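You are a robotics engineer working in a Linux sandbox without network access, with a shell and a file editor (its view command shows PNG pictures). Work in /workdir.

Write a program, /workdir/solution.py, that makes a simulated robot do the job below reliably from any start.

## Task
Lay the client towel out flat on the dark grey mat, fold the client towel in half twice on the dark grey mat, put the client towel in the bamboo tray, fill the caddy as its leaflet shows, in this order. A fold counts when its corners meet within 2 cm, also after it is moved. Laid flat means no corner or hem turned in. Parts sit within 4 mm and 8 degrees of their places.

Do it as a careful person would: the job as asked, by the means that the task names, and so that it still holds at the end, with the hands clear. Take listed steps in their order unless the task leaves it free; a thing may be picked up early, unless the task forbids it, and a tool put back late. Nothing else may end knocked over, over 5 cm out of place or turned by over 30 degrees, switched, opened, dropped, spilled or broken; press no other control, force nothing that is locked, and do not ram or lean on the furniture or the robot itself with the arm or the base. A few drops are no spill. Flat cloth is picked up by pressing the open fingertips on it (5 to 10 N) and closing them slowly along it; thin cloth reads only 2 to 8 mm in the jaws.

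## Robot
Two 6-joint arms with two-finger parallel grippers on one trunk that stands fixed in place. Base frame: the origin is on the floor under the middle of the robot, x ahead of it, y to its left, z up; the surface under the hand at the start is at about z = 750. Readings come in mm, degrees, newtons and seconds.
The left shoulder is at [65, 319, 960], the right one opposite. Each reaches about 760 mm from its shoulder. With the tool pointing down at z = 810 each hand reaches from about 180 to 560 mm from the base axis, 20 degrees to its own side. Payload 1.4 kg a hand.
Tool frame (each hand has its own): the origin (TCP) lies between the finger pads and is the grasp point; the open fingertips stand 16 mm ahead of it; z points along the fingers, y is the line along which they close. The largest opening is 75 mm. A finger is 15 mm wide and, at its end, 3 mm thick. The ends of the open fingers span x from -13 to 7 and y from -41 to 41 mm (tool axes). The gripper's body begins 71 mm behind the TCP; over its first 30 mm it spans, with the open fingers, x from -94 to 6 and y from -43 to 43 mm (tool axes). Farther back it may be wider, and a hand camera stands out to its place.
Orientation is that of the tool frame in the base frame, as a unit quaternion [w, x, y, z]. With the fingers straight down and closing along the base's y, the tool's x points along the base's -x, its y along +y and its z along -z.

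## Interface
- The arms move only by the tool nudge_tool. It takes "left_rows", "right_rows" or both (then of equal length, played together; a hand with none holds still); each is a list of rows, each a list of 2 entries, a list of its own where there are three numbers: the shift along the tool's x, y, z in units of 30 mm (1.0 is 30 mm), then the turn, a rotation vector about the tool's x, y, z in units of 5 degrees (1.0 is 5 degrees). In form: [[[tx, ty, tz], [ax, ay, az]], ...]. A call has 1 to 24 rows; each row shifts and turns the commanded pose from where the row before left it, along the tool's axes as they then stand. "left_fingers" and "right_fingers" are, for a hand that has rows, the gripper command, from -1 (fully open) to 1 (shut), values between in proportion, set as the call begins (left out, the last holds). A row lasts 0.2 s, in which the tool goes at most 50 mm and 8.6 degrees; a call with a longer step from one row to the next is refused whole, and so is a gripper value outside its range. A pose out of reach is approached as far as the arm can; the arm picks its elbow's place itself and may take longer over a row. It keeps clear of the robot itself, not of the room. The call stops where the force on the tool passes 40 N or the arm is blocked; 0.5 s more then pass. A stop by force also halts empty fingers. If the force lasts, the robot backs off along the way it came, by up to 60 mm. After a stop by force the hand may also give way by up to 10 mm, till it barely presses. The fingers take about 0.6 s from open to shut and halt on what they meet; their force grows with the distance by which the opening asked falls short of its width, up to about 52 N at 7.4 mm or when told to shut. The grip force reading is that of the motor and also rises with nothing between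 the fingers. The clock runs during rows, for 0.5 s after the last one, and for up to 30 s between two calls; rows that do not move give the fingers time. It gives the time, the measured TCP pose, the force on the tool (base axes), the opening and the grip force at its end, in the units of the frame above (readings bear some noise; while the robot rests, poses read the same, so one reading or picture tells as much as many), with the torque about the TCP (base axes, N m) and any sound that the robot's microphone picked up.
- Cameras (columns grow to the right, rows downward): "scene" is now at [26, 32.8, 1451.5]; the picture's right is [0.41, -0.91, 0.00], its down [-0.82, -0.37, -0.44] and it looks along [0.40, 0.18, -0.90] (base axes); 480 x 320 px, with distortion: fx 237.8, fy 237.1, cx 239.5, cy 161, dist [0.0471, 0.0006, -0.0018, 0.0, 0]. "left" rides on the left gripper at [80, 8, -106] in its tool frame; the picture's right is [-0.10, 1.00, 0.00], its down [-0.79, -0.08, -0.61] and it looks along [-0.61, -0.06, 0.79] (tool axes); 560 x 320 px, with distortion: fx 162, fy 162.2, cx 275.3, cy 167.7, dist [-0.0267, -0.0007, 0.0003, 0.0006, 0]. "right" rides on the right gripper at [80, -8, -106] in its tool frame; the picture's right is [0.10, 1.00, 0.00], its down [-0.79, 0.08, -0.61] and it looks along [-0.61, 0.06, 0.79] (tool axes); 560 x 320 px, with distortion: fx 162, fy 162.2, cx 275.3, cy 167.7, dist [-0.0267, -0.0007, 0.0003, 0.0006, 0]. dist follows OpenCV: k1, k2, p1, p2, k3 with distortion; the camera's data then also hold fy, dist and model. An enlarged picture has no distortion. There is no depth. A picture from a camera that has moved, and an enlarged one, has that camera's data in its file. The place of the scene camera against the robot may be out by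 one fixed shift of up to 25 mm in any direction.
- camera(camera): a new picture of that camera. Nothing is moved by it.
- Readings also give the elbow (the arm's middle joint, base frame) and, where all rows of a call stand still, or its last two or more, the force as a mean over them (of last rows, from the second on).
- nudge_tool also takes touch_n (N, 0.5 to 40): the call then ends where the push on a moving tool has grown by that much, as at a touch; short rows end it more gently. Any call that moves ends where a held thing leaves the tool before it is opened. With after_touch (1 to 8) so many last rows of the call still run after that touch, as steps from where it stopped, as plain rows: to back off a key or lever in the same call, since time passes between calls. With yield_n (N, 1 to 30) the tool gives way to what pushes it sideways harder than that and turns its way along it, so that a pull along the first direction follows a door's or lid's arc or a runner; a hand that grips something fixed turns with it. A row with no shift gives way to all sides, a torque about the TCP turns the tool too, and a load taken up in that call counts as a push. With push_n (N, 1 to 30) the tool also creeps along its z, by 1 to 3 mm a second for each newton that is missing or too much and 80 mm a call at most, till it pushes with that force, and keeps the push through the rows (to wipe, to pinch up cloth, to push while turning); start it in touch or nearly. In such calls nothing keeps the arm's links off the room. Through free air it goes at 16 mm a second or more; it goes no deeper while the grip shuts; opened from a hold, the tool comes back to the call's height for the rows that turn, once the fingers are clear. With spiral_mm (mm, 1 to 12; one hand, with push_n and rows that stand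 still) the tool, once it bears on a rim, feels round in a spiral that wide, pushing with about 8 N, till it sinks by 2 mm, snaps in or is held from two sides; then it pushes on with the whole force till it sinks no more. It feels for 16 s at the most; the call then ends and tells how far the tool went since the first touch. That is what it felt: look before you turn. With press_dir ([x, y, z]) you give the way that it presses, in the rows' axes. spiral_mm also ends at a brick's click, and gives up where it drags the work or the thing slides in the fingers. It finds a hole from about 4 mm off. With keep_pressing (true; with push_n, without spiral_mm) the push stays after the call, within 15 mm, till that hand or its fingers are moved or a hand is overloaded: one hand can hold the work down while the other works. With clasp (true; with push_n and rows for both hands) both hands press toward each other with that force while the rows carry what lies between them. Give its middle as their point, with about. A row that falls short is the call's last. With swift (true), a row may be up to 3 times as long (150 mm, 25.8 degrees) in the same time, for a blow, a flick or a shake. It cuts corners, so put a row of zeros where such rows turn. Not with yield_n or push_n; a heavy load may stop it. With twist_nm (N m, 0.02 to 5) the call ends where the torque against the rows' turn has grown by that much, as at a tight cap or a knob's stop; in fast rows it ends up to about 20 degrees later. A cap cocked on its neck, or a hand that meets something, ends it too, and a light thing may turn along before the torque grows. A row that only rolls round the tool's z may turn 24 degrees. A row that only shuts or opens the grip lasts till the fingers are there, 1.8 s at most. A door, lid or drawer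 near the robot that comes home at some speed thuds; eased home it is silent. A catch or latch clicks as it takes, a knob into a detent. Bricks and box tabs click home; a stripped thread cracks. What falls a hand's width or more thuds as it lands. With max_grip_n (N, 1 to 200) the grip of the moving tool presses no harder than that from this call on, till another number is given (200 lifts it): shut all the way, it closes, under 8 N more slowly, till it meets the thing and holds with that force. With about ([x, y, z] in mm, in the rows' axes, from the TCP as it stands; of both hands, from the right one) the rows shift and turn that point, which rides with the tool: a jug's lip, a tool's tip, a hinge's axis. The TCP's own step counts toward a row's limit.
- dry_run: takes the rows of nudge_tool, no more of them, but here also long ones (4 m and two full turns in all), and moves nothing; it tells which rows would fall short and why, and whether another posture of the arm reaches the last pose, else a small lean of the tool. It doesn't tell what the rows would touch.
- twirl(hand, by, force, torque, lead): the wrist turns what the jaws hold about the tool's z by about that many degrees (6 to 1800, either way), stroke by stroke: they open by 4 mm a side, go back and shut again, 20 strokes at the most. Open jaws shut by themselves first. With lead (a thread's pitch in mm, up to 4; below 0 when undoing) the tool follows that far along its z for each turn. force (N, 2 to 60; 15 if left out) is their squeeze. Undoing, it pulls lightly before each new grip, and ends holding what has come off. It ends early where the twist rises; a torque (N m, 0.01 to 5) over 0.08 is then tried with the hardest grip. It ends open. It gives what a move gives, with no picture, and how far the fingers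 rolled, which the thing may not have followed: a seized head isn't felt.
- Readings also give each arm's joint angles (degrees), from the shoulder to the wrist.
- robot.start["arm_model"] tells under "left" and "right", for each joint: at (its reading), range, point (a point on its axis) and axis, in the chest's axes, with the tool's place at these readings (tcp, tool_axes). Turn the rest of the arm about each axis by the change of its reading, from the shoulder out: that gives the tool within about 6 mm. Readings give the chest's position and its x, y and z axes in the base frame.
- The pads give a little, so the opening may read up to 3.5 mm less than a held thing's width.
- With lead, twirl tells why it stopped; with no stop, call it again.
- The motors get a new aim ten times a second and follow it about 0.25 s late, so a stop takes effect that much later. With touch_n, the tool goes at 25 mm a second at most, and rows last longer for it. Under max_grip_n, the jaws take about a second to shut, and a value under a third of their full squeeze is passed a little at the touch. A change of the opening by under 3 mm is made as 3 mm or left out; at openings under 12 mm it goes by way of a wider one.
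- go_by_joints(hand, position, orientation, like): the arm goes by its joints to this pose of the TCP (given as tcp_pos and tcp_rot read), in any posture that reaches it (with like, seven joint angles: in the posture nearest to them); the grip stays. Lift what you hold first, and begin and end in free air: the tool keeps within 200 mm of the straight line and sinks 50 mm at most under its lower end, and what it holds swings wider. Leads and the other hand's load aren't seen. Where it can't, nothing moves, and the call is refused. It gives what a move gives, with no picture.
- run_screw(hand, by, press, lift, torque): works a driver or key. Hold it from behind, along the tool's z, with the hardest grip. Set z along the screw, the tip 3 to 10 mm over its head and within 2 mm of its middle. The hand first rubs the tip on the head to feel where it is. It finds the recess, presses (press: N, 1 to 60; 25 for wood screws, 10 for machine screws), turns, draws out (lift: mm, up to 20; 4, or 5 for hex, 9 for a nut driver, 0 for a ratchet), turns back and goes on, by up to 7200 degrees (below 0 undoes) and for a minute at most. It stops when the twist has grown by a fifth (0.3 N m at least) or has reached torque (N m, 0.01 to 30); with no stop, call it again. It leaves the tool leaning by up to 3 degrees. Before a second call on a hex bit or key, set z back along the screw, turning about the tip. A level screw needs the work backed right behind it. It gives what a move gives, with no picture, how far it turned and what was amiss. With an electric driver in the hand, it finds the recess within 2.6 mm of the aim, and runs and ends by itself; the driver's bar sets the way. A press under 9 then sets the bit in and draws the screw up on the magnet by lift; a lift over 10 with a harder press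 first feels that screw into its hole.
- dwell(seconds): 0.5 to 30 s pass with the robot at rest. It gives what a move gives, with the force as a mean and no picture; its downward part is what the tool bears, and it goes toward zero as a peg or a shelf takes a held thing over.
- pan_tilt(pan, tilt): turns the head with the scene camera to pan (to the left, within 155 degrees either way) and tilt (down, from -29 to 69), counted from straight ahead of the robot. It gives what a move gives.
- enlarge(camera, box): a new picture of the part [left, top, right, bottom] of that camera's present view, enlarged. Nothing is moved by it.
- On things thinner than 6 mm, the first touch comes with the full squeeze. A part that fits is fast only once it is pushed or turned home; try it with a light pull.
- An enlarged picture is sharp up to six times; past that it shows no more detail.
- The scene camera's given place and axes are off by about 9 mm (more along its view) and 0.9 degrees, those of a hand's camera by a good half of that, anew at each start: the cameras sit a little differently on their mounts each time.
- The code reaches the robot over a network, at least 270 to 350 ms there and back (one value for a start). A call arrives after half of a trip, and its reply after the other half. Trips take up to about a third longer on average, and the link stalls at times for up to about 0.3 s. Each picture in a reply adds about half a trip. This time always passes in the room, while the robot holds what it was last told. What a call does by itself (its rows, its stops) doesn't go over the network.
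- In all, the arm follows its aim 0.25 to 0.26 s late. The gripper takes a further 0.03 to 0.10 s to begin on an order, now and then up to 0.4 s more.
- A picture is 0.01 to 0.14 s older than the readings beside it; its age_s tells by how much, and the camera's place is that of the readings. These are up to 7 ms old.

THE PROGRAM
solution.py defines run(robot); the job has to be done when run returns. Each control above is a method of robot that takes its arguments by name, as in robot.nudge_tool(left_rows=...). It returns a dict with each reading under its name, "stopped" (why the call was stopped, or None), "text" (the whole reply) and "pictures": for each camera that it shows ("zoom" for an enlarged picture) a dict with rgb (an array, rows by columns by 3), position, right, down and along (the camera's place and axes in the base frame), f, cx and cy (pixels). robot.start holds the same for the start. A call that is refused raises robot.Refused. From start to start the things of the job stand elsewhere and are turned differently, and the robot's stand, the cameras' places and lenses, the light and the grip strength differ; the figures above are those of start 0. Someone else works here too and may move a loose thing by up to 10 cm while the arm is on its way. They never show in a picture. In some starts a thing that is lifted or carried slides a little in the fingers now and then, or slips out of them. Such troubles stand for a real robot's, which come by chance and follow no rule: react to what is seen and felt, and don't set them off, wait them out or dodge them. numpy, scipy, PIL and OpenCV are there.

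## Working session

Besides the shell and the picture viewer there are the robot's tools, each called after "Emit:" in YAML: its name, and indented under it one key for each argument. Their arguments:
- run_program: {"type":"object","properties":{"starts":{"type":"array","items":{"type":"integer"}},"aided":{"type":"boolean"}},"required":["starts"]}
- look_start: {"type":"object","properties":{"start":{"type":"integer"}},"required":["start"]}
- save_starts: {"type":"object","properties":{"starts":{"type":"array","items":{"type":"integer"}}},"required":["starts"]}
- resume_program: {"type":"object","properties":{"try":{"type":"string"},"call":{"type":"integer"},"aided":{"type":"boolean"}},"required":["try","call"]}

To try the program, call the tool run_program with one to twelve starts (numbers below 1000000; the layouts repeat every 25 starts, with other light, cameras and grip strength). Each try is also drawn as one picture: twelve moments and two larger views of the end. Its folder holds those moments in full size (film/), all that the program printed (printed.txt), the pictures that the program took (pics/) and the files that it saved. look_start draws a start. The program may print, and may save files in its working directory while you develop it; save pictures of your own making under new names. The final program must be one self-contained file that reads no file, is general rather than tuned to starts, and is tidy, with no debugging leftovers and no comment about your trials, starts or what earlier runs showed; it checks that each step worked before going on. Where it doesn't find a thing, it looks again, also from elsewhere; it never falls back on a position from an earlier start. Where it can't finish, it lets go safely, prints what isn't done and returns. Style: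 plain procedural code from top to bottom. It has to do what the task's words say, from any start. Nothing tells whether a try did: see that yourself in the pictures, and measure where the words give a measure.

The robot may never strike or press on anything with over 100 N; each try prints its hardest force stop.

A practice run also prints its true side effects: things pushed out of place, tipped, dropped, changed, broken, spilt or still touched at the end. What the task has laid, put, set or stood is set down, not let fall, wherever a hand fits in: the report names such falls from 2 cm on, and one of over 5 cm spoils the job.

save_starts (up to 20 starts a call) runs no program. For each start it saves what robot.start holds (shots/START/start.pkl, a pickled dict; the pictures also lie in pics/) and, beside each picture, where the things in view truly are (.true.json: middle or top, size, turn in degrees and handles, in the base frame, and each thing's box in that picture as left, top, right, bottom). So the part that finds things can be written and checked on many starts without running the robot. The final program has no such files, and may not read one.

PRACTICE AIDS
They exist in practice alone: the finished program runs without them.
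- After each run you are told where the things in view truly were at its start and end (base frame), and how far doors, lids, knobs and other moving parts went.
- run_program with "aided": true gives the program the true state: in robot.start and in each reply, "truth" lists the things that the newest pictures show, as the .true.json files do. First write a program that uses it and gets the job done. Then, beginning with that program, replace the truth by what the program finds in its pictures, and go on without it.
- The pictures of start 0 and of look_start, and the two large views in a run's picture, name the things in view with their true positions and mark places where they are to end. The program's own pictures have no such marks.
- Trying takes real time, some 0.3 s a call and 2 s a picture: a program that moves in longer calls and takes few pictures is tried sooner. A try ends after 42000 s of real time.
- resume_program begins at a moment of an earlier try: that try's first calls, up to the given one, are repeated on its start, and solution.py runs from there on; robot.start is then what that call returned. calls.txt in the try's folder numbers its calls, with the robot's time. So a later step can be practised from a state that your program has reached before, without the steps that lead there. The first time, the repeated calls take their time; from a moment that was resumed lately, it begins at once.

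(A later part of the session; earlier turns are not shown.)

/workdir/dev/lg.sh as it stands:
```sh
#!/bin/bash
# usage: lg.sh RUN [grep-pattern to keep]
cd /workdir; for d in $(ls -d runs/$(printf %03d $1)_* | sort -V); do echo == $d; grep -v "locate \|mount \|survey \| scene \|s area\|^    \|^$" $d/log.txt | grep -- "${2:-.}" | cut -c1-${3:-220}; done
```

Emit:
run_program:
  starts: [0,1,2,3,4,5,6,9,10,11,14,16]
  aided: true

```text
start 0: the program ran to its end; ended at 1097 s after 492 calls; force stops 1, the hardest at 58 N; side effects: towel tray was pushed out of place; client towel is still touched; picture: runs/064_start0/film.png
truly, at the start (base frame, mm): client towel middle [377.0, 177.0, 774.0], its own corners [[275.0, 150.0, 753.0], [400.0, 201.0, 753.0], [509.0, 234.0, 753.0], [272.0, 138.0, 753.0]], 22% lying open; dark grey mat top [380.0, 250.0, 750.0], turned -90.0 degrees; bamboo tray top [395.0, -98.0, 754.0], turned -110.0 degrees; manicure caddy middle [445.0, 593.0, 770.0], turned -92.0 degrees; base coat bottle middle [262.0, 658.0, 797.0], turned 111.0 degrees; cherry polish bottle middle [396.0, 388.0, 789.0], turned 161.0 degrees; top coat bottle middle [210.0, 575.0, 797.0], turned -2.0 degrees; nail prep bottle middle [337.0, 662.0, 797.0], turned -92.0 degrees; small oil bottle middle [247.0, 441.0, 764.0], turned 179.0 degrees; hand cream tube middle [203.0, 621.0, 800.0], turned 87.0 degrees; nail dusting brush middle [205.0, 758.0, 765.0], turned -3.0 degrees; bamboo tray middle [395.0, -98.0, 760.0], turned -110.0 degrees; caddy board middle [345.0, 596.0, 754.0], turned -92.0 degrees
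truly, at the end (base frame, mm): client towel middle [384.0, -229.0, 769.0], its own corners [[455.0, -144.0, 772.0], [454.0, -160.0, 757.0], [451.0, -153.0, 763.0], [457.0, -141.0, 762.0]], 25% lying open; dark grey mat top [380.0, 250.0, 750.0], turned -90.0 degrees; bamboo tray top [375.0, -239.0, 754.0], turned -3.0 degrees; manicure caddy middle [445.0, 593.0, 770.0], turned -92.0 degrees; base coat bottle middle [262.0, 658.0, 797.0], turned 111.0 degrees; cherry polish bottle middle [301.0, 751.0, 789.0], turned -158.0 degrees; top coat bottle middle [210.0, 575.0, 797.0], turned -2.0 degrees; nail prep bottle middle [337.0, 662.0, 797.0], turned -92.0 degrees; small oil bottle middle [300.0, 559.0, 797.0], turned 0.0 degrees; hand cream tube middle [203.0, 621.0, 800.0], turned 87.0 degrees; nail dusting brush middle [205.0, 758.0, 765.0], turned -3.0 degrees; bamboo tray middle [375.0, -239.0, 760.0], turned -3.0 degrees; caddy board middle [345.0, 596.0, 754.0], turned -92.0 degrees
Looking again, because a move was stopped: stopped in row 1 (left hand): the force on the tool passed its limit at 58 N (the readings are from after the stop); the commanded pose is now the measured one

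start 1: the program ran to its end; ended at 1251 s after 513 calls; force stops 0; side effects: towel tray was pushed out of place; client towel is still touched; picture: runs/064_start1/film.png
truly, at the start (base frame, mm): client towel middle [330.0, 221.0, 779.0], its own corners [[244.0, 164.0, 753.0], [350.0, 249.0, 753.0], [447.0, 294.0, 753.0], [231.0, 186.0, 778.0]], 19% lying open; dark grey mat top [380.0, 250.0, 750.0], turned -90.0 degrees; bamboo tray top [374.0, -22.0, 754.0], turned -83.0 degrees; manicure caddy middle [504.0, 531.0, 770.0], turned 98.0 degrees; base coat bottle middle [237.0, 513.0, 797.0], turned -139.0 degrees; cherry polish bottle middle [340.0, 447.0, 764.0], turned 1.0 degrees; top coat bottle middle [315.0, 669.0, 797.0], turned -155.0 degrees; nail prep bottle middle [372.0, 688.0, 797.0], turned -40.0 degrees; small oil bottle middle [390.0, 607.0, 797.0], turned 10.0 degrees; hand cream tube middle [476.0, 748.0, 764.0], turned 175.0 degrees; nail dusting brush middle [223.0, 581.0, 796.0], turned 89.0 degrees; bamboo tray middle [374.0, -22.0, 760.0], turned -83.0 degrees; caddy board middle [373.0, 594.0, 754.0], turned -91.0 degrees
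truly, at the end (base frame, mm): client towel middle [475.0, 199.0, 817.0], its own corners [[339.0, 42.0, 766.0], [497.0, 288.0, 756.0], [531.0, 315.0, 963.0], [514.0, 79.0, 753.0]], 28% lying open; dark grey mat top [380.0, 250.0, 750.0], turned -90.0 degrees; manicure caddy middle [504.0, 532.0, 770.0], turned 98.0 degrees; base coat bottle middle [237.0, 513.0, 797.0], turned -139.0 degrees; cherry polish bottle middle [302.0, 577.0, 797.0], turned 110.0 degrees; top coat bottle middle [315.0, 669.0, 797.0], turned -155.0 degrees; nail prep bottle middle [372.0, 688.0, 797.0], turned -40.0 degrees; small oil bottle middle [390.0, 607.0, 797.0], turned 10.0 degrees; hand cream tube middle [476.0, 748.0, 764.0], turned 175.0 degrees; nail dusting brush middle [223.0, 581.0, 796.0], turned 89.0 degrees; bamboo tray middle [366.0, -218.0, 760.0], turned -4.0 degrees; caddy leaflet middle [754.0, 513.0, 883.0], turned -103.0 degrees; caddy board middle [373.0, 594.0, 754.0], turned -91.0 degrees

start 2: the program ran to its end; ended at 1134 s after 492 calls; force stops 1, the hardest at 55 N; side effects: towel tray was pushed out of place; picture: runs/064_start2/film.png
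truly, at the start (base frame, mm): client towel middle [301.0, 206.0, 777.0], its own corners [[217.0, 144.0, 753.0], [319.0, 231.0, 753.0], [426.0, 284.0, 753.0], [197.0, 161.0, 789.0]], 18% lying open; dark grey mat top [380.0, 250.0, 750.0], turned -90.0 degrees; bamboo tray top [343.0, -44.0, 754.0], turned -68.0 degrees; manicure caddy middle [478.0, 656.0, 770.0], turned 115.0 degrees; base coat bottle middle [214.0, 502.0, 797.0], turned -3.0 degrees; cherry polish bottle middle [376.0, 439.0, 764.0], turned -178.0 degrees; top coat bottle middle [304.0, 450.0, 764.0], turned 179.0 degrees; nail prep bottle middle [279.0, 636.0, 797.0], turned 87.0 degrees; small oil bottle middle [355.0, 544.0, 797.0], turned -83.0 degrees; hand cream tube middle [200.0, 583.0, 800.0], turned -15.0 degrees; nail dusting brush middle [293.0, 692.0, 796.0], turned -105.0 degrees; bamboo tray middle [343.0, -44.0, 760.0], turned -68.0 degrees; caddy board middle [355.0, 600.0, 754.0], turned -90.0 degrees
truly, at the end (base frame, mm): client towel middle [391.0, -243.0, 769.0], its own corners [[404.0, -149.0, 782.0], [413.0, -149.0, 763.0], [446.0, -165.0, 757.0], [464.0, -174.0, 781.0]], 24% lying open; dark grey mat top [380.0, 250.0, 750.0], turned -90.0 degrees; bamboo tray top [384.0, -246.0, 754.0], turned -2.0 degrees; manicure caddy middle [478.0, 656.0, 770.0], turned 115.0 degrees; base coat bottle middle [214.0, 502.0, 797.0], turned -3.0 degrees; cherry polish bottle middle [361.0, 637.0, 797.0], turned -13.0 degrees; top coat bottle middle [269.0, 558.0, 797.0], turned 95.0 degrees; nail prep bottle middle [279.0, 636.0, 797.0], turned 87.0 degrees; small oil bottle middle [331.0, 595.0, 772.0], turned -173.0 degrees; hand cream tube middle [200.0, 583.0, 800.0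], turned -15.0 degrees; nail dusting brush middle [293.0, 692.0, 796.0], turned -105.0 degrees; bamboo tray middle [384.0, -246.0, 760.0], turned -2.0 degrees; caddy board middle [355.0, 600.0, 754.0], turned -90.0 degrees
Looking again, because a move was stopped: stopped in row 1 (left hand): the force on the tool passed its limit at 55 N (the readings are from after the stop); the commanded pose is now the measured one

start 3: the program ran to its end; ended at 362 s after 181 calls; force stops 0; side effects: towel tray was pushed out of place; picture: runs/064_start3/film.png
truly, at the start (base frame, mm): client towel middle [380.0, 206.0, 779.0], its own corners [[274.0, 199.0, 753.0], [409.0, 216.0, 753.0], [523.0, 185.0, 757.0], [282.0, 225.0, 776.0]], 18% lying open; dark grey mat top [380.0, 300.0, 750.0], turned -90.0 degrees; bamboo tray top [389.0, -30.0, 754.0], turned -74.0 degrees; manicure caddy middle [467.0, 676.0, 770.0], turned -7.0 degrees; base coat bottle middle [225.0, 639.0, 797.0], turned -178.0 degrees; cherry polish bottle middle [230.0, 710.0, 797.0], turned 80.0 degrees; top coat bottle middle [495.0, 565.0, 797.0], turned 56.0 degrees; nail prep bottle middle [276.0, 674.0, 797.0], turned 4.0 degrees; small oil bottle middle [335.0, 741.0, 797.0], turned -8.0 degrees; hand cream tube middle [223.0, 583.0, 800.0], turned 49.0 degrees; nail dusting brush middle [451.0, 509.0, 765.0], turned 9.0 degrees; bamboo tray middle [389.0, -30.0, 760.0], turned -74.0 degrees; caddy board middle [347.0, 648.0, 754.0], turned -88.0 degrees
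truly, at the end (base frame, mm): client towel middle [380.0, 206.0, 779.0], its own corners [[274.0, 199.0, 753.0], [409.0, 216.0, 753.0], [523.0, 185.0, 757.0], [282.0, 225.0, 776.0]], 18% lying open; dark grey mat top [380.0, 300.0, 750.0], turned -90.0 degrees; bamboo tray top [379.0, -257.0, 754.0], turned -1.0 degrees; manicure caddy middle [467.0, 676.0, 770.0], turned -7.0 degrees; base coat bottle middle [225.0, 639.0, 797.0], turned -178.0 degrees; cherry polish bottle middle [230.0, 710.0, 797.0], turned 80.0 degrees; top coat bottle middle [495.0, 565.0, 797.0], turned 56.0 degrees; nail prep bottle middle [276.0, 674.0, 797.0], turned 4.0 degrees; small oil bottle middle [335.0, 741.0, 797.0], turned -8.0 degrees; hand cream tube middle [223.0, 583.0, 800.0], turned 49.0 degrees; nail dusting brush middle [316.0, 609.0, 796.0], turned 130.0 degrees; bamboo tray middle [379.0, -257.0, 760.0], turned -1.0 degrees; caddy board middle [347.0, 648.0, 754.0], turned -88.0 degrees
Looking again, because the base coat is not where it was

start 4: the program ran to its end; ended at 1253 s after 551 calls; force stops 0; side effects: towel tray was pushed out of place; picture: runs/064_start4/film.png
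truly, at the start (base frame, mm): client towel middle [319.0, 228.0, 779.0], its own corners [[242.0, 159.0, 753.0], [334.0, 259.0, 753.0], [432.0, 321.0, 753.0], [229.0, 172.0, 777.0]], 18% lying open; dark grey mat top [380.0, 250.0, 750.0], turned -90.0 degrees; bamboo tray top [374.0, -112.0, 754.0], turned -88.0 degrees; manicure caddy middle [493.0, 626.0, 770.0], turned -67.0 degrees; base coat bottle middle [222.0, 637.0, 797.0], turned 147.0 degrees; cherry polish bottle middle [213.0, 505.0, 797.0], turned -81.0 degrees; top coat bottle middle [290.0, 663.0, 797.0], turned -84.0 degrees; nail prep bottle middle [373.0, 436.0, 764.0], turned 2.0 degrees; small oil bottle middle [286.0, 445.0, 764.0], turned -177.0 degrees; hand cream tube middle [281.0, 611.0, 800.0], turned 135.0 degrees; nail dusting brush middle [357.0, 659.0, 796.0], turned 129.0 degrees; bamboo tray middle [374.0, -112.0, 760.0], turned -88.0 degrees; caddy board middle [355.0, 600.0, 754.0], turned -90.0 degrees
truly, at the end (base frame, mm): client towel middle [394.0, 240.0, 757.0], its own corners [[451.0, 49.0, 759.0], [454.0, 438.0, 758.0], [466.0, 428.0, 753.0], [453.0, 32.0, 753.0]], 52% lying open; dark grey mat top [380.0, 250.0, 750.0], turned -90.0 degrees; bamboo tray top [382.0, -257.0, 754.0], turned -4.0 degrees; manicure caddy middle [493.0, 626.0, 770.0], turned -67.0 degrees; base coat bottle middle [222.0, 637.0, 797.0], turned 147.0 degrees; cherry polish bottle middle [213.0, 505.0, 797.0], turned -81.0 degrees; nail prep bottle middle [209.0, 755.0, 789.0], turned 111.0 degrees; small oil bottle middle [370.0, 562.0, 797.0], turned 35.0 degrees; caddy board middle [355.0, 600.0, 754.0], turned -90.0 degrees; bamboo tray middle [382.0, -257.0, 760.0], turned -4.0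 degrees; caddy leaflet middle [751.0, 567.0, 883.0], turned -103.0 degrees

start 5: the program ran to its end; ended at 1251 s after 556 calls; force stops 0; side effects: towel tray was pushed out of place; client towel is still touched; picture: runs/064_start5/film.png
truly, at the start (base frame, mm): client towel middle [281.0, 161.0, 780.0], its own corners [[181.0, 144.0, 753.0], [311.0, 174.0, 753.0], [417.0, 168.0, 753.0], [174.0, 161.0, 792.0]], 18% lying open; dark grey mat top [380.0, 250.0, 750.0], turned -90.0 degrees; bamboo tray top [340.0, -19.0, 754.0], turned -80.0 degrees; manicure caddy middle [464.0, 684.0, 770.0], turned 7.0 degrees; base coat bottle middle [264.0, 700.0, 797.0], turned -6.0 degrees; cherry polish bottle middle [479.0, 529.0, 797.0], turned -80.0 degrees; top coat bottle middle [207.0, 574.0, 797.0], turned -41.0 degrees; nail prep bottle middle [428.0, 533.0, 797.0], turned -52.0 degrees; small oil bottle middle [353.0, 568.0, 797.0], turned -30.0 degrees; hand cream tube middle [200.0, 675.0, 800.0], turned 124.0 degrees; nail dusting brush middle [263.0, 515.0, 796.0], turned -93.0 degrees; bamboo tray middle [340.0, -19.0, 760.0], turned -80.0 degrees; caddy board middle [338.0, 603.0, 754.0], turned -94.0 degrees
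truly, at the end (base frame, mm): client towel middle [336.0, 147.0, 760.0], its own corners [[252.0, 377.0, 772.0], [444.0, 66.0, 767.0], [362.0, -8.0, 758.0], [452.0, 264.0, 753.0]], 46% lying open; dark grey mat top [380.0, 250.0, 750.0], turned -90.0 degrees; bamboo tray top [381.0, -225.0, 754.0], turned -3.0 degrees; manicure caddy middle [464.0, 684.0, 770.0], turned 7.0 degrees; cherry polish bottle middle [479.0, 529.0, 797.0], turned -80.0 degrees; top coat bottle middle [207.0, 574.0, 797.0], turned -41.0 degrees; nail prep bottle middle [418.0, 586.0, 772.0], turned 11.0 degrees; small oil bottle middle [353.0, 568.0, 797.0], turned -30.0 degrees; nail dusting brush middle [263.0, 515.0, 796.0], turned -93.0 degrees; caddy board middle [338.0, 603.0, 754.0], turned -94.0 degrees; bamboo tray middle [381.0, -225.0, 760.0], turned -3.0 degrees
Looking again, because the gripper's body would meet the table
Looking again, because the gripper's body would meet the table

start 6: the program ran to its end; ended at 1193 s after 511 calls; force stops 3, the hardest at 58 N; side effects: towel tray was pushed out of place; client towel is still touched; picture: runs/064_start6/film.png
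truly, at the start (base frame, mm): client towel middle [346.0, 183.0, 778.0], its own corners [[265.0, 123.0, 753.0], [366.0, 211.0, 753.0], [467.0, 256.0, 753.0], [254.0, 138.0, 772.0]], 18% lying open; dark grey mat top [380.0, 250.0, 750.0], turned -90.0 degrees; bamboo tray top [316.0, -20.0, 754.0], turned -91.0 degrees; manicure caddy middle [458.0, 583.0, 770.0], turned -90.0 degrees; base coat bottle middle [248.0, 661.0, 797.0], turned -70.0 degrees; cherry polish bottle middle [301.0, 739.0, 764.0], turned -179.0 degrees; top coat bottle middle [304.0, 535.0, 797.0], turned 19.0 degrees; nail prep bottle middle [361.0, 665.0, 797.0], turned 158.0 degrees; small oil bottle middle [202.0, 504.0, 797.0], turned 48.0 degrees; hand cream tube middle [370.0, 526.0, 800.0], turned 1.0 degrees; nail dusting brush middle [348.0, 582.0, 796.0], turned -90.0 degrees; bamboo tray middle [316.0, -20.0, 760.0], turned -91.0 degrees; caddy board middle [358.0, 582.0, 754.0], turned -90.0 degrees
truly, at the end (base frame, mm): client towel middle [321.0, 221.0, 756.0], its own corners [[244.0, 425.0, 762.0], [247.0, 41.0, 768.0], [412.0, 11.0, 753.0], [466.0, 400.0, 753.0]], 74% lying open; dark grey mat top [380.0, 250.0, 750.0], turned -90.0 degrees; bamboo tray top [377.0, -226.0, 754.0], turned -2.0 degrees; manicure caddy middle [458.0, 583.0, 770.0], turned -90.0 degrees; base coat bottle middle [248.0, 661.0, 797.0], turned -70.0 degrees; cherry polish bottle middle [301.0, 739.0, 764.0], turned -179.0 degrees; top coat bottle middle [304.0, 535.0, 797.0], turned 19.0 degrees; nail prep bottle middle [361.0, 665.0, 797.0], turned 158.0 degrees; small oil bottle middle [202.0, 504.0, 797.0], turned 48.0 degrees; hand cream tube middle [370.0, 526.0, 800.0], turned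 1.0 degrees; nail dusting brush middle [348.0, 582.0, 796.0], turned -90.0 degrees; caddy board middle [358.0, 582.0, 754.0], turned -90.0 degrees; bamboo tray middle [377.0, -226.0, 760.0], turned -2.0 degrees
Looking again, because a move was stopped: stopped in row 1 (left hand): the force on the tool passed its limit at 45 N (the readings are from after the stop); the commanded pose is now the measured one
Looking again, because the gripper's body would meet the table
Looking again, because the gripper's body would meet the table
Looking again, because a move was stopped: stopped in row 22 (left hand): the held thing left the tool; the commanded pose is now the measured one
Looking again, because a move was stopped: stopped in row 1 (left hand): the force on the tool passed its limit at 58 N (the readings are from after the stop); the commanded pose is now the measured one

start 9: the program ran to its end; ended at 1202 s after 541 calls; force stops 0; side effects: towel tray was pushed out of place; picture: runs/064_start9/film.png
truly, at the start (base frame, mm): client towel middle [300.0, 162.0, 778.0], its own corners [[223.0, 94.0, 753.0], [318.0, 191.0, 753.0], [424.0, 236.0, 753.0], [208.0, 112.0, 773.0]], 18% lying open; dark grey mat top [380.0, 150.0, 750.0], turned -90.0 degrees; bamboo tray top [333.0, -106.0, 754.0], turned -94.0 degrees; manicure caddy middle [488.0, 493.0, 770.0], turned -94.0 degrees; base coat bottle middle [348.0, 523.0, 797.0], turned 9.0 degrees; cherry polish bottle middle [383.0, 418.0, 797.0], turned -44.0 degrees; top coat bottle middle [337.0, 591.0, 797.0], turned 151.0 degrees; nail prep bottle middle [389.0, 588.0, 797.0], turned 160.0 degrees; small oil bottle middle [270.0, 578.0, 797.0], turned 111.0 degrees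; hand cream tube middle [313.0, 426.0, 800.0], turned 48.0 degrees; nail dusting brush middle [241.0, 522.0, 796.0], turned 92.0 degrees; bamboo tray middle [333.0, -106.0, 760.0], turned -94.0 degrees; caddy board middle [388.0, 501.0, 754.0], turned -94.0 degrees
truly, at the end (base frame, mm): client towel middle [391.0, -313.0, 766.0], its own corners [[446.0, -217.0, 774.0], [476.0, -237.0, 757.0], [484.0, -234.0, 763.0], [453.0, -210.0, 765.0]], 29% lying open; dark grey mat top [380.0, 150.0, 750.0], turned -90.0 degrees; bamboo tray top [377.0, -319.0, 754.0], turned -3.0 degrees; manicure caddy middle [488.0, 493.0, 770.0], turned -94.0 degrees; base coat bottle middle [348.0, 523.0, 797.0], turned 9.0 degrees; cherry polish bottle middle [382.0, 472.0, 772.0], turned 1.0 degrees; top coat bottle middle [337.0, 591.0, 797.0], turned 151.0 degrees; nail prep bottle middle [389.0, 588.0, 797.0], turned 160.0 degrees; small oil bottle middle [270.0, 578.0, 797.0], turned 111.0 degrees; hand cream tube middle [313.0, 426.0, 800.0], turned 48.0 degrees; nail dusting brush middle [241.0, 522.0, 796.0], turned 92.0 degrees; bamboo tray middle [377.0, -319.0, 760.0], turned -3.0 degrees; caddy board middle [388.0, 501.0, 754.0], turned -94.0 degrees

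start 10: the program ran to its end; ended at 1250 s after 529 calls; force stops 0; side effects: towel tray was pushed out of place; client towel is still touched; picture: runs/064_start10/film.png
truly, at the start (base frame, mm): client towel middle [309.0, 183.0, 777.0], its own corners [[229.0, 120.0, 753.0], [328.0, 210.0, 753.0], [427.0, 261.0, 753.0], [213.0, 136.0, 775.0]], 17% lying open; dark grey mat top [380.0, 250.0, 750.0], turned -90.0 degrees; bamboo tray top [398.0, -73.0, 754.0], turned -110.0 degrees; manicure caddy middle [461.0, 533.0, 770.0], turned 87.0 degrees; base coat bottle middle [217.0, 643.0, 797.0], turned 117.0 degrees; cherry polish bottle middle [458.0, 716.0, 764.0], turned -9.0 degrees; top coat bottle middle [214.0, 496.0, 797.0], turned -59.0 degrees; nail prep bottle middle [261.0, 566.0, 797.0], turned -73.0 degrees; small oil bottle middle [307.0, 670.0, 797.0], turned -111.0 degrees; hand cream tube middle [204.0, 586.0, 800.0], turned 97.0 degrees; nail dusting brush middle [361.0, 507.0, 796.0], turned -178.0 degrees; bamboo tray middle [398.0, -73.0, 760.0], turned -110.0 degrees; caddy board middle [359.0, 577.0, 754.0], turned -97.0 degrees
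truly, at the end (base frame, mm): client towel middle [405.0, 167.0, 802.0], its own corners [[304.0, -37.0, 778.0], [404.0, 282.0, 758.0], [501.0, 309.0, 970.0], [410.0, 194.0, 753.0]], 31% lying open; dark grey mat top [380.0, 250.0, 750.0], turned -90.0 degrees; manicure caddy middle [461.0, 533.0, 770.0], turned 87.0 degrees; base coat bottle middle [217.0, 643.0, 797.0], turned 117.0 degrees; cherry polish bottle middle [458.0, 716.0, 764.0], turned -9.0 degrees; top coat bottle middle [214.0, 496.0, 797.0], turned -59.0 degrees; nail prep bottle middle [261.0, 566.0, 797.0], turned -73.0 degrees; small oil bottle middle [307.0, 670.0, 797.0], turned -111.0 degrees; hand cream tube middle [204.0, 586.0, 800.0], turned 97.0 degrees; nail dusting brush middle [361.0, 507.0, 796.0], turned -178.0 degrees; bamboo tray middle [385.0, -249.0, 760.0], turned 0.0 degrees; caddy board middle [359.0, 577.0, 754.0], turned -97.0 degrees; caddy leaflet middle [754.0, 566.0, 883.0], turned -108.0 degrees
Looking again, because the gripper's body would meet the table

start 11: the program ran to its end; ended at 1251 s after 531 calls; force stops 3, the hardest at 51 N; side effects: towel tray was pushed out of place; picture: runs/064_start11/film.png
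truly, at the start (base frame, mm): client towel middle [336.0, 267.0, 773.0], its own corners [[235.0, 224.0, 753.0], [353.0, 299.0, 753.0], [475.0, 340.0, 753.0], [238.0, 235.0, 786.0]], 25% lying open; dark grey mat top [380.0, 300.0, 750.0], turned -90.0 degrees; bamboo tray top [380.0, -50.0, 754.0], turned -101.0 degrees; manicure caddy middle [470.0, 637.0, 770.0], turned 109.0 degrees; base coat bottle middle [207.0, 730.0, 797.0], turned -1.0 degrees; cherry polish bottle middle [318.0, 572.0, 797.0], turned -24.0 degrees; top coat bottle middle [244.0, 645.0, 797.0], turned 171.0 degrees; nail prep bottle middle [287.0, 755.0, 797.0], turned 123.0 degrees; small oil bottle middle [329.0, 659.0, 797.0], turned -130.0 degrees; hand cream tube middle [268.0, 699.0, 800.0], turned 28.0 degrees; nail dusting brush middle [360.0, 739.0, 796.0], turned -169.0 degrees; bamboo tray middle [380.0, -50.0, 760.0], turned -101.0 degrees; caddy board middle [376.0, 678.0, 754.0], turned -81.0 degrees
truly, at the end (base frame, mm): client towel middle [358.0, 265.0, 755.0], its own corners [[461.0, 70.0, 753.0], [445.0, 464.0, 753.0], [304.0, 462.0, 761.0], [267.0, 85.0, 758.0]], 76% lying open; dark grey mat top [380.0, 300.0, 750.0], turned -90.0 degrees; bamboo tray top [386.0, -214.0, 754.0], turned -2.0 degrees; manicure caddy middle [470.0, 637.0, 770.0], turned 109.0 degrees; cherry polish bottle middle [318.0, 572.0, 797.0], turned -24.0 degrees; top coat bottle middle [244.0, 645.0, 797.0], turned 171.0 degrees; nail prep bottle middle [287.0, 755.0, 797.0], turned 123.0 degrees; small oil bottle middle [329.0, 659.0, 797.0], turned -130.0 degrees; hand cream tube middle [268.0, 699.0, 800.0], turned 28.0 degrees; nail dusting brush middle [360.0, 739.0, 796.0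], turned -169.0 degrees; bamboo tray middle [386.0, -214.0, 760.0], turned -2.0 degrees; caddy board middle [376.0, 678.0, 754.0], turned -81.0 degrees
Looking again, because the gripper's body would meet the table
Looking again, because a move was stopped: stopped in row 2 (left hand): the force on the tool passed its limit at 51 N (the readings are from after the stop); the commanded pose is now the measured one
Looking again, because a move was stopped: stopped in row 4 (left hand): the held thing left the tool; the commanded pose is now the measured one
Looking again, because a move was stopped: stopped in row 1 (left hand): the force on the tool passed its limit at 50 N (the readings are from after the stop) (hand on the robot's body); the commanded pose is now the measured one
Looking again, because a move was stopped: stopped in row 4 (left hand): the force on the tool passed its limit at 41 N (the readings are from after the stop); the commanded pose is now the measured one

start 14: the program ran to its end; ended at 1255 s after 564 calls; force stops 0; side effects: towel tray was pushed out of place; picture: runs/064_start14/film.png
truly, at the start (base frame, mm): client towel middle [292.0, 234.0, 778.0], its own corners [[223.0, 158.0, 753.0], [306.0, 264.0, 753.0], [402.0, 325.0, 753.0], [206.0, 173.0, 775.0]], 18% lying open; dark grey mat top [380.0, 300.0, 750.0], turned -90.0 degrees; bamboo tray top [384.0, -39.0, 754.0], turned -118.0 degrees; manicure caddy middle [455.0, 650.0, 770.0], turned -90.0 degrees; base coat bottle middle [224.0, 488.0, 764.0], turned 0.0 degrees; cherry polish bottle middle [287.0, 572.0, 797.0], turned 179.0 degrees; top coat bottle middle [225.0, 688.0, 797.0], turned 82.0 degrees; nail prep bottle middle [347.0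, 562.0, 797.0], turned -108.0 degrees; small oil bottle middle [363.0, 645.0, 797.0], turned 28.0 degrees; hand cream tube middle [220.0, 637.0, 800.0], turned -129.0 degrees; nail dusting brush middle [290.0, 625.0, 796.0], turned -48.0 degrees; bamboo tray middle [384.0, -39.0, 760.0], turned -118.0 degrees; caddy board middle [355.0, 650.0, 754.0], turned -90.0 degrees
truly, at the end (base frame, mm): client towel middle [403.0, 400.0, 762.0], its own corners [[478.0, 493.0, 762.0], [474.0, 486.0, 756.0], [487.0, 475.0, 753.0], [463.0, 502.0, 775.0]], 27% lying open; dark grey mat top [380.0, 300.0, 750.0], turned -90.0 degrees; bamboo tray top [369.0, -211.0, 754.0], turned -5.0 degrees; manicure caddy middle [455.0, 650.0, 770.0], turned -90.0 degrees; base coat bottle middle [298.0, 793.0, 789.0], turned 134.0 degrees; cherry polish bottle middle [287.0, 572.0, 797.0], turned 179.0 degrees; top coat bottle middle [225.0, 688.0, 797.0], turned 82.0 degrees; nail prep bottle middle [347.0, 562.0, 797.0], turned -108.0 degrees; small oil bottle middle [363.0, 645.0, 797.0], turned 28.0 degrees; hand cream tube middle [220.0, 637.0, 800.0], turned -129.0 degrees; nail dusting brush middle [290.0, 625.0, 796.0], turned -48.0 degrees; bamboo tray middle [369.0, -211.0, 760.0], turned -5.0 degrees; caddy board middle [355.0, 650.0, 754.0], turned -90.0 degrees
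Looking again, because the gripper's body would meet the table
Looking again, because the left hand has no hold on the towel

start 16: the program ran to its end; ended at 1251 s after 557 calls; force stops 1, the hardest at 43 N; side effects: towel tray was pushed out of place; picture: runs/064_start16/film.png
truly, at the start (base frame, mm): client towel middle [380.0, 159.0, 779.0], its own corners [[286.0, 103.0, 753.0], [385.0, 152.0, 753.0], [509.0, 235.0, 753.0], [283.0, 111.0, 766.0]], 19% lying open; dark grey mat top [380.0, 250.0, 750.0], turned -90.0 degrees; bamboo tray top [371.0, -17.0, 754.0], turned -76.0 degrees; manicure caddy middle [473.0, 507.0, 770.0], turned 89.0 degrees; base coat bottle middle [194.0, 558.0, 797.0], turned 87.0 degrees; cherry polish bottle middle [388.0, 601.0, 797.0], turned 92.0 degrees; top coat bottle middle [355.0, 540.0, 797.0], turned 99.0 degrees; nail prep bottle middle [423.0, 745.0, 764.0], turned -3.0 degrees; small oil bottle middle [296.0, 759.0, 764.0], turned 176.0 degrees; hand cream tube middle [224.0, 611.0, 800.0], turned -25.0 degrees; nail dusting brush middle [278.0, 500.0, 796.0], turned -116.0 degrees; bamboo tray middle [371.0, -17.0, 760.0], turned -76.0 degrees; caddy board middle [355.0, 594.0, 754.0], turned -94.0 degrees
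truly, at the end (base frame, mm): client towel middle [312.0, 196.0, 758.0], its own corners [[395.0, -23.0, 753.0], [409.0, 365.0, 753.0], [249.0, 410.0, 753.0], [309.0, 51.0, 758.0]], 64% lying open; dark grey mat top [380.0, 250.0, 750.0], turned -90.0 degrees; bamboo tray top [387.0, -233.0, 754.0], turned -2.0 degrees; manicure caddy middle [480.0, 514.0, 770.0], turned 99.0 degrees; base coat bottle middle [194.0, 558.0, 797.0], turned 87.0 degrees; cherry polish bottle middle [389.0, 602.0, 797.0], turned 92.0 degrees; top coat bottle middle [356.0, 541.0, 797.0], turned 100.0 degrees; small oil bottle middle [296.0, 759.0, 764.0], turned 176.0 degrees; hand cream tube middle [224.0, 611.0, 800.0], turned -25.0 degrees; nail dusting brush middle [279.0, 500.0, 796.0], turned -115.0 degrees; caddy board middle [355.0, 595.0, 754.0], turned -94.0 degrees; bamboo tray middle [387.0, -233.0, 760.0], turned -2.0 degrees; caddy leaflet middle [722.0, 592.0, 883.0], turned -97.0 degrees
Looking again, because a move was stopped: stopped in row 2 (left hand): the force on the tool passed its limit at 43 N (the readings are from after the stop); the commanded pose is now the measured one
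```

```bash
cd /workdir; ls; wc -l src/*.py dev/*.py; cat dev/gl.sh; ls runs | tail -15
```

```text
__pycache__
dev
my
pics
runs
shots
solution.py
src
start0
   199 src/p1_core.py
   346 src/p2_vision.py
   282 src/p3_motion.py
    40 src/p4_grip.py
   454 src/p5_towel.py
   222 src/p6_sight.py
   304 src/p7_parts.py
    23 src/p9_main.py
     8 dev/batch1.py
    41 dev/c1.py
     7 dev/c1b.py
    13 dev/c2.py
    21 dev/c3.py
    79 dev/cad0.py
    28 dev/cal1.py
    34 dev/cal2.py
    22 dev/cal3.py
    22 dev/cal4.py
     8 dev/cal5.py
    30 dev/cal6.py
    25 dev/cal7.py
    26 dev/d1.py
    29 dev/e1.py
    10 dev/e10.py
    16 dev/e11.py
    14 dev/e12.py
    16 dev/e2.py
    20 dev/e3.py
    26 dev/e4.py
    28 dev/e5.py
    21 dev/e6.py
     6 dev/e7.py
    24 dev/e8.py
    16 dev/e9.py
    16 dev/ed.py
   119 dev/f1.py
    27 dev/g1.py
    60 dev/g2.py
    13 dev/grid.py
    75 dev/hooks.py
     9 dev/lay.py
   106 dev/lib0.py
    12 dev/mont.py
     7 dev/montage.py
    62 dev/off.py
    21 dev/plan_all.py
     8 dev/r.py
    15 dev/r1.py
    22 dev/r_.py
     6 dev/sv.py
    10 dev/t1.py
     7 dev/t10.py
     4 dev/t11.py
    22 dev/t2.py
    15 dev/t3.py
    25 dev/t4.py
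     8 dev/t5.py
     6 dev/t6.py
    12 dev/t7.py
    15 dev/t8.py
    20 dev/t9.py
    65 dev/x1.py
    60 dev/x2.py
    37 dev/x3.py
    70 dev/x4.py
     7 dev/x5.py
     7 dev/x6.py
    16 dev/x7.py
     7 dev/x8.py
    42 dev/x9.py
  3493 total
#!/bin/bash
cd /workdir; dev/lg.sh $1 "${2:-GAPS\|TROUBLE\|Error\|SHORT\|STOP\|s   [a-z] }" ${3:-170} | sed 's/  */ /g; s/\[ /[/g; s/\. / /g; s/\.\]/]/g; s/^\([0-9]*\)|[0-9]*s /\1 /; s/GAPS //; s/\.0$//; s/-0 /0 /g'
061_start0
062_start0
063_start0
064_start0
064_start1
064_start10
064_start11
064_start14
064_start16
064_start2
064_start3
064_start4
064_start5
064_start6
064_start9
```

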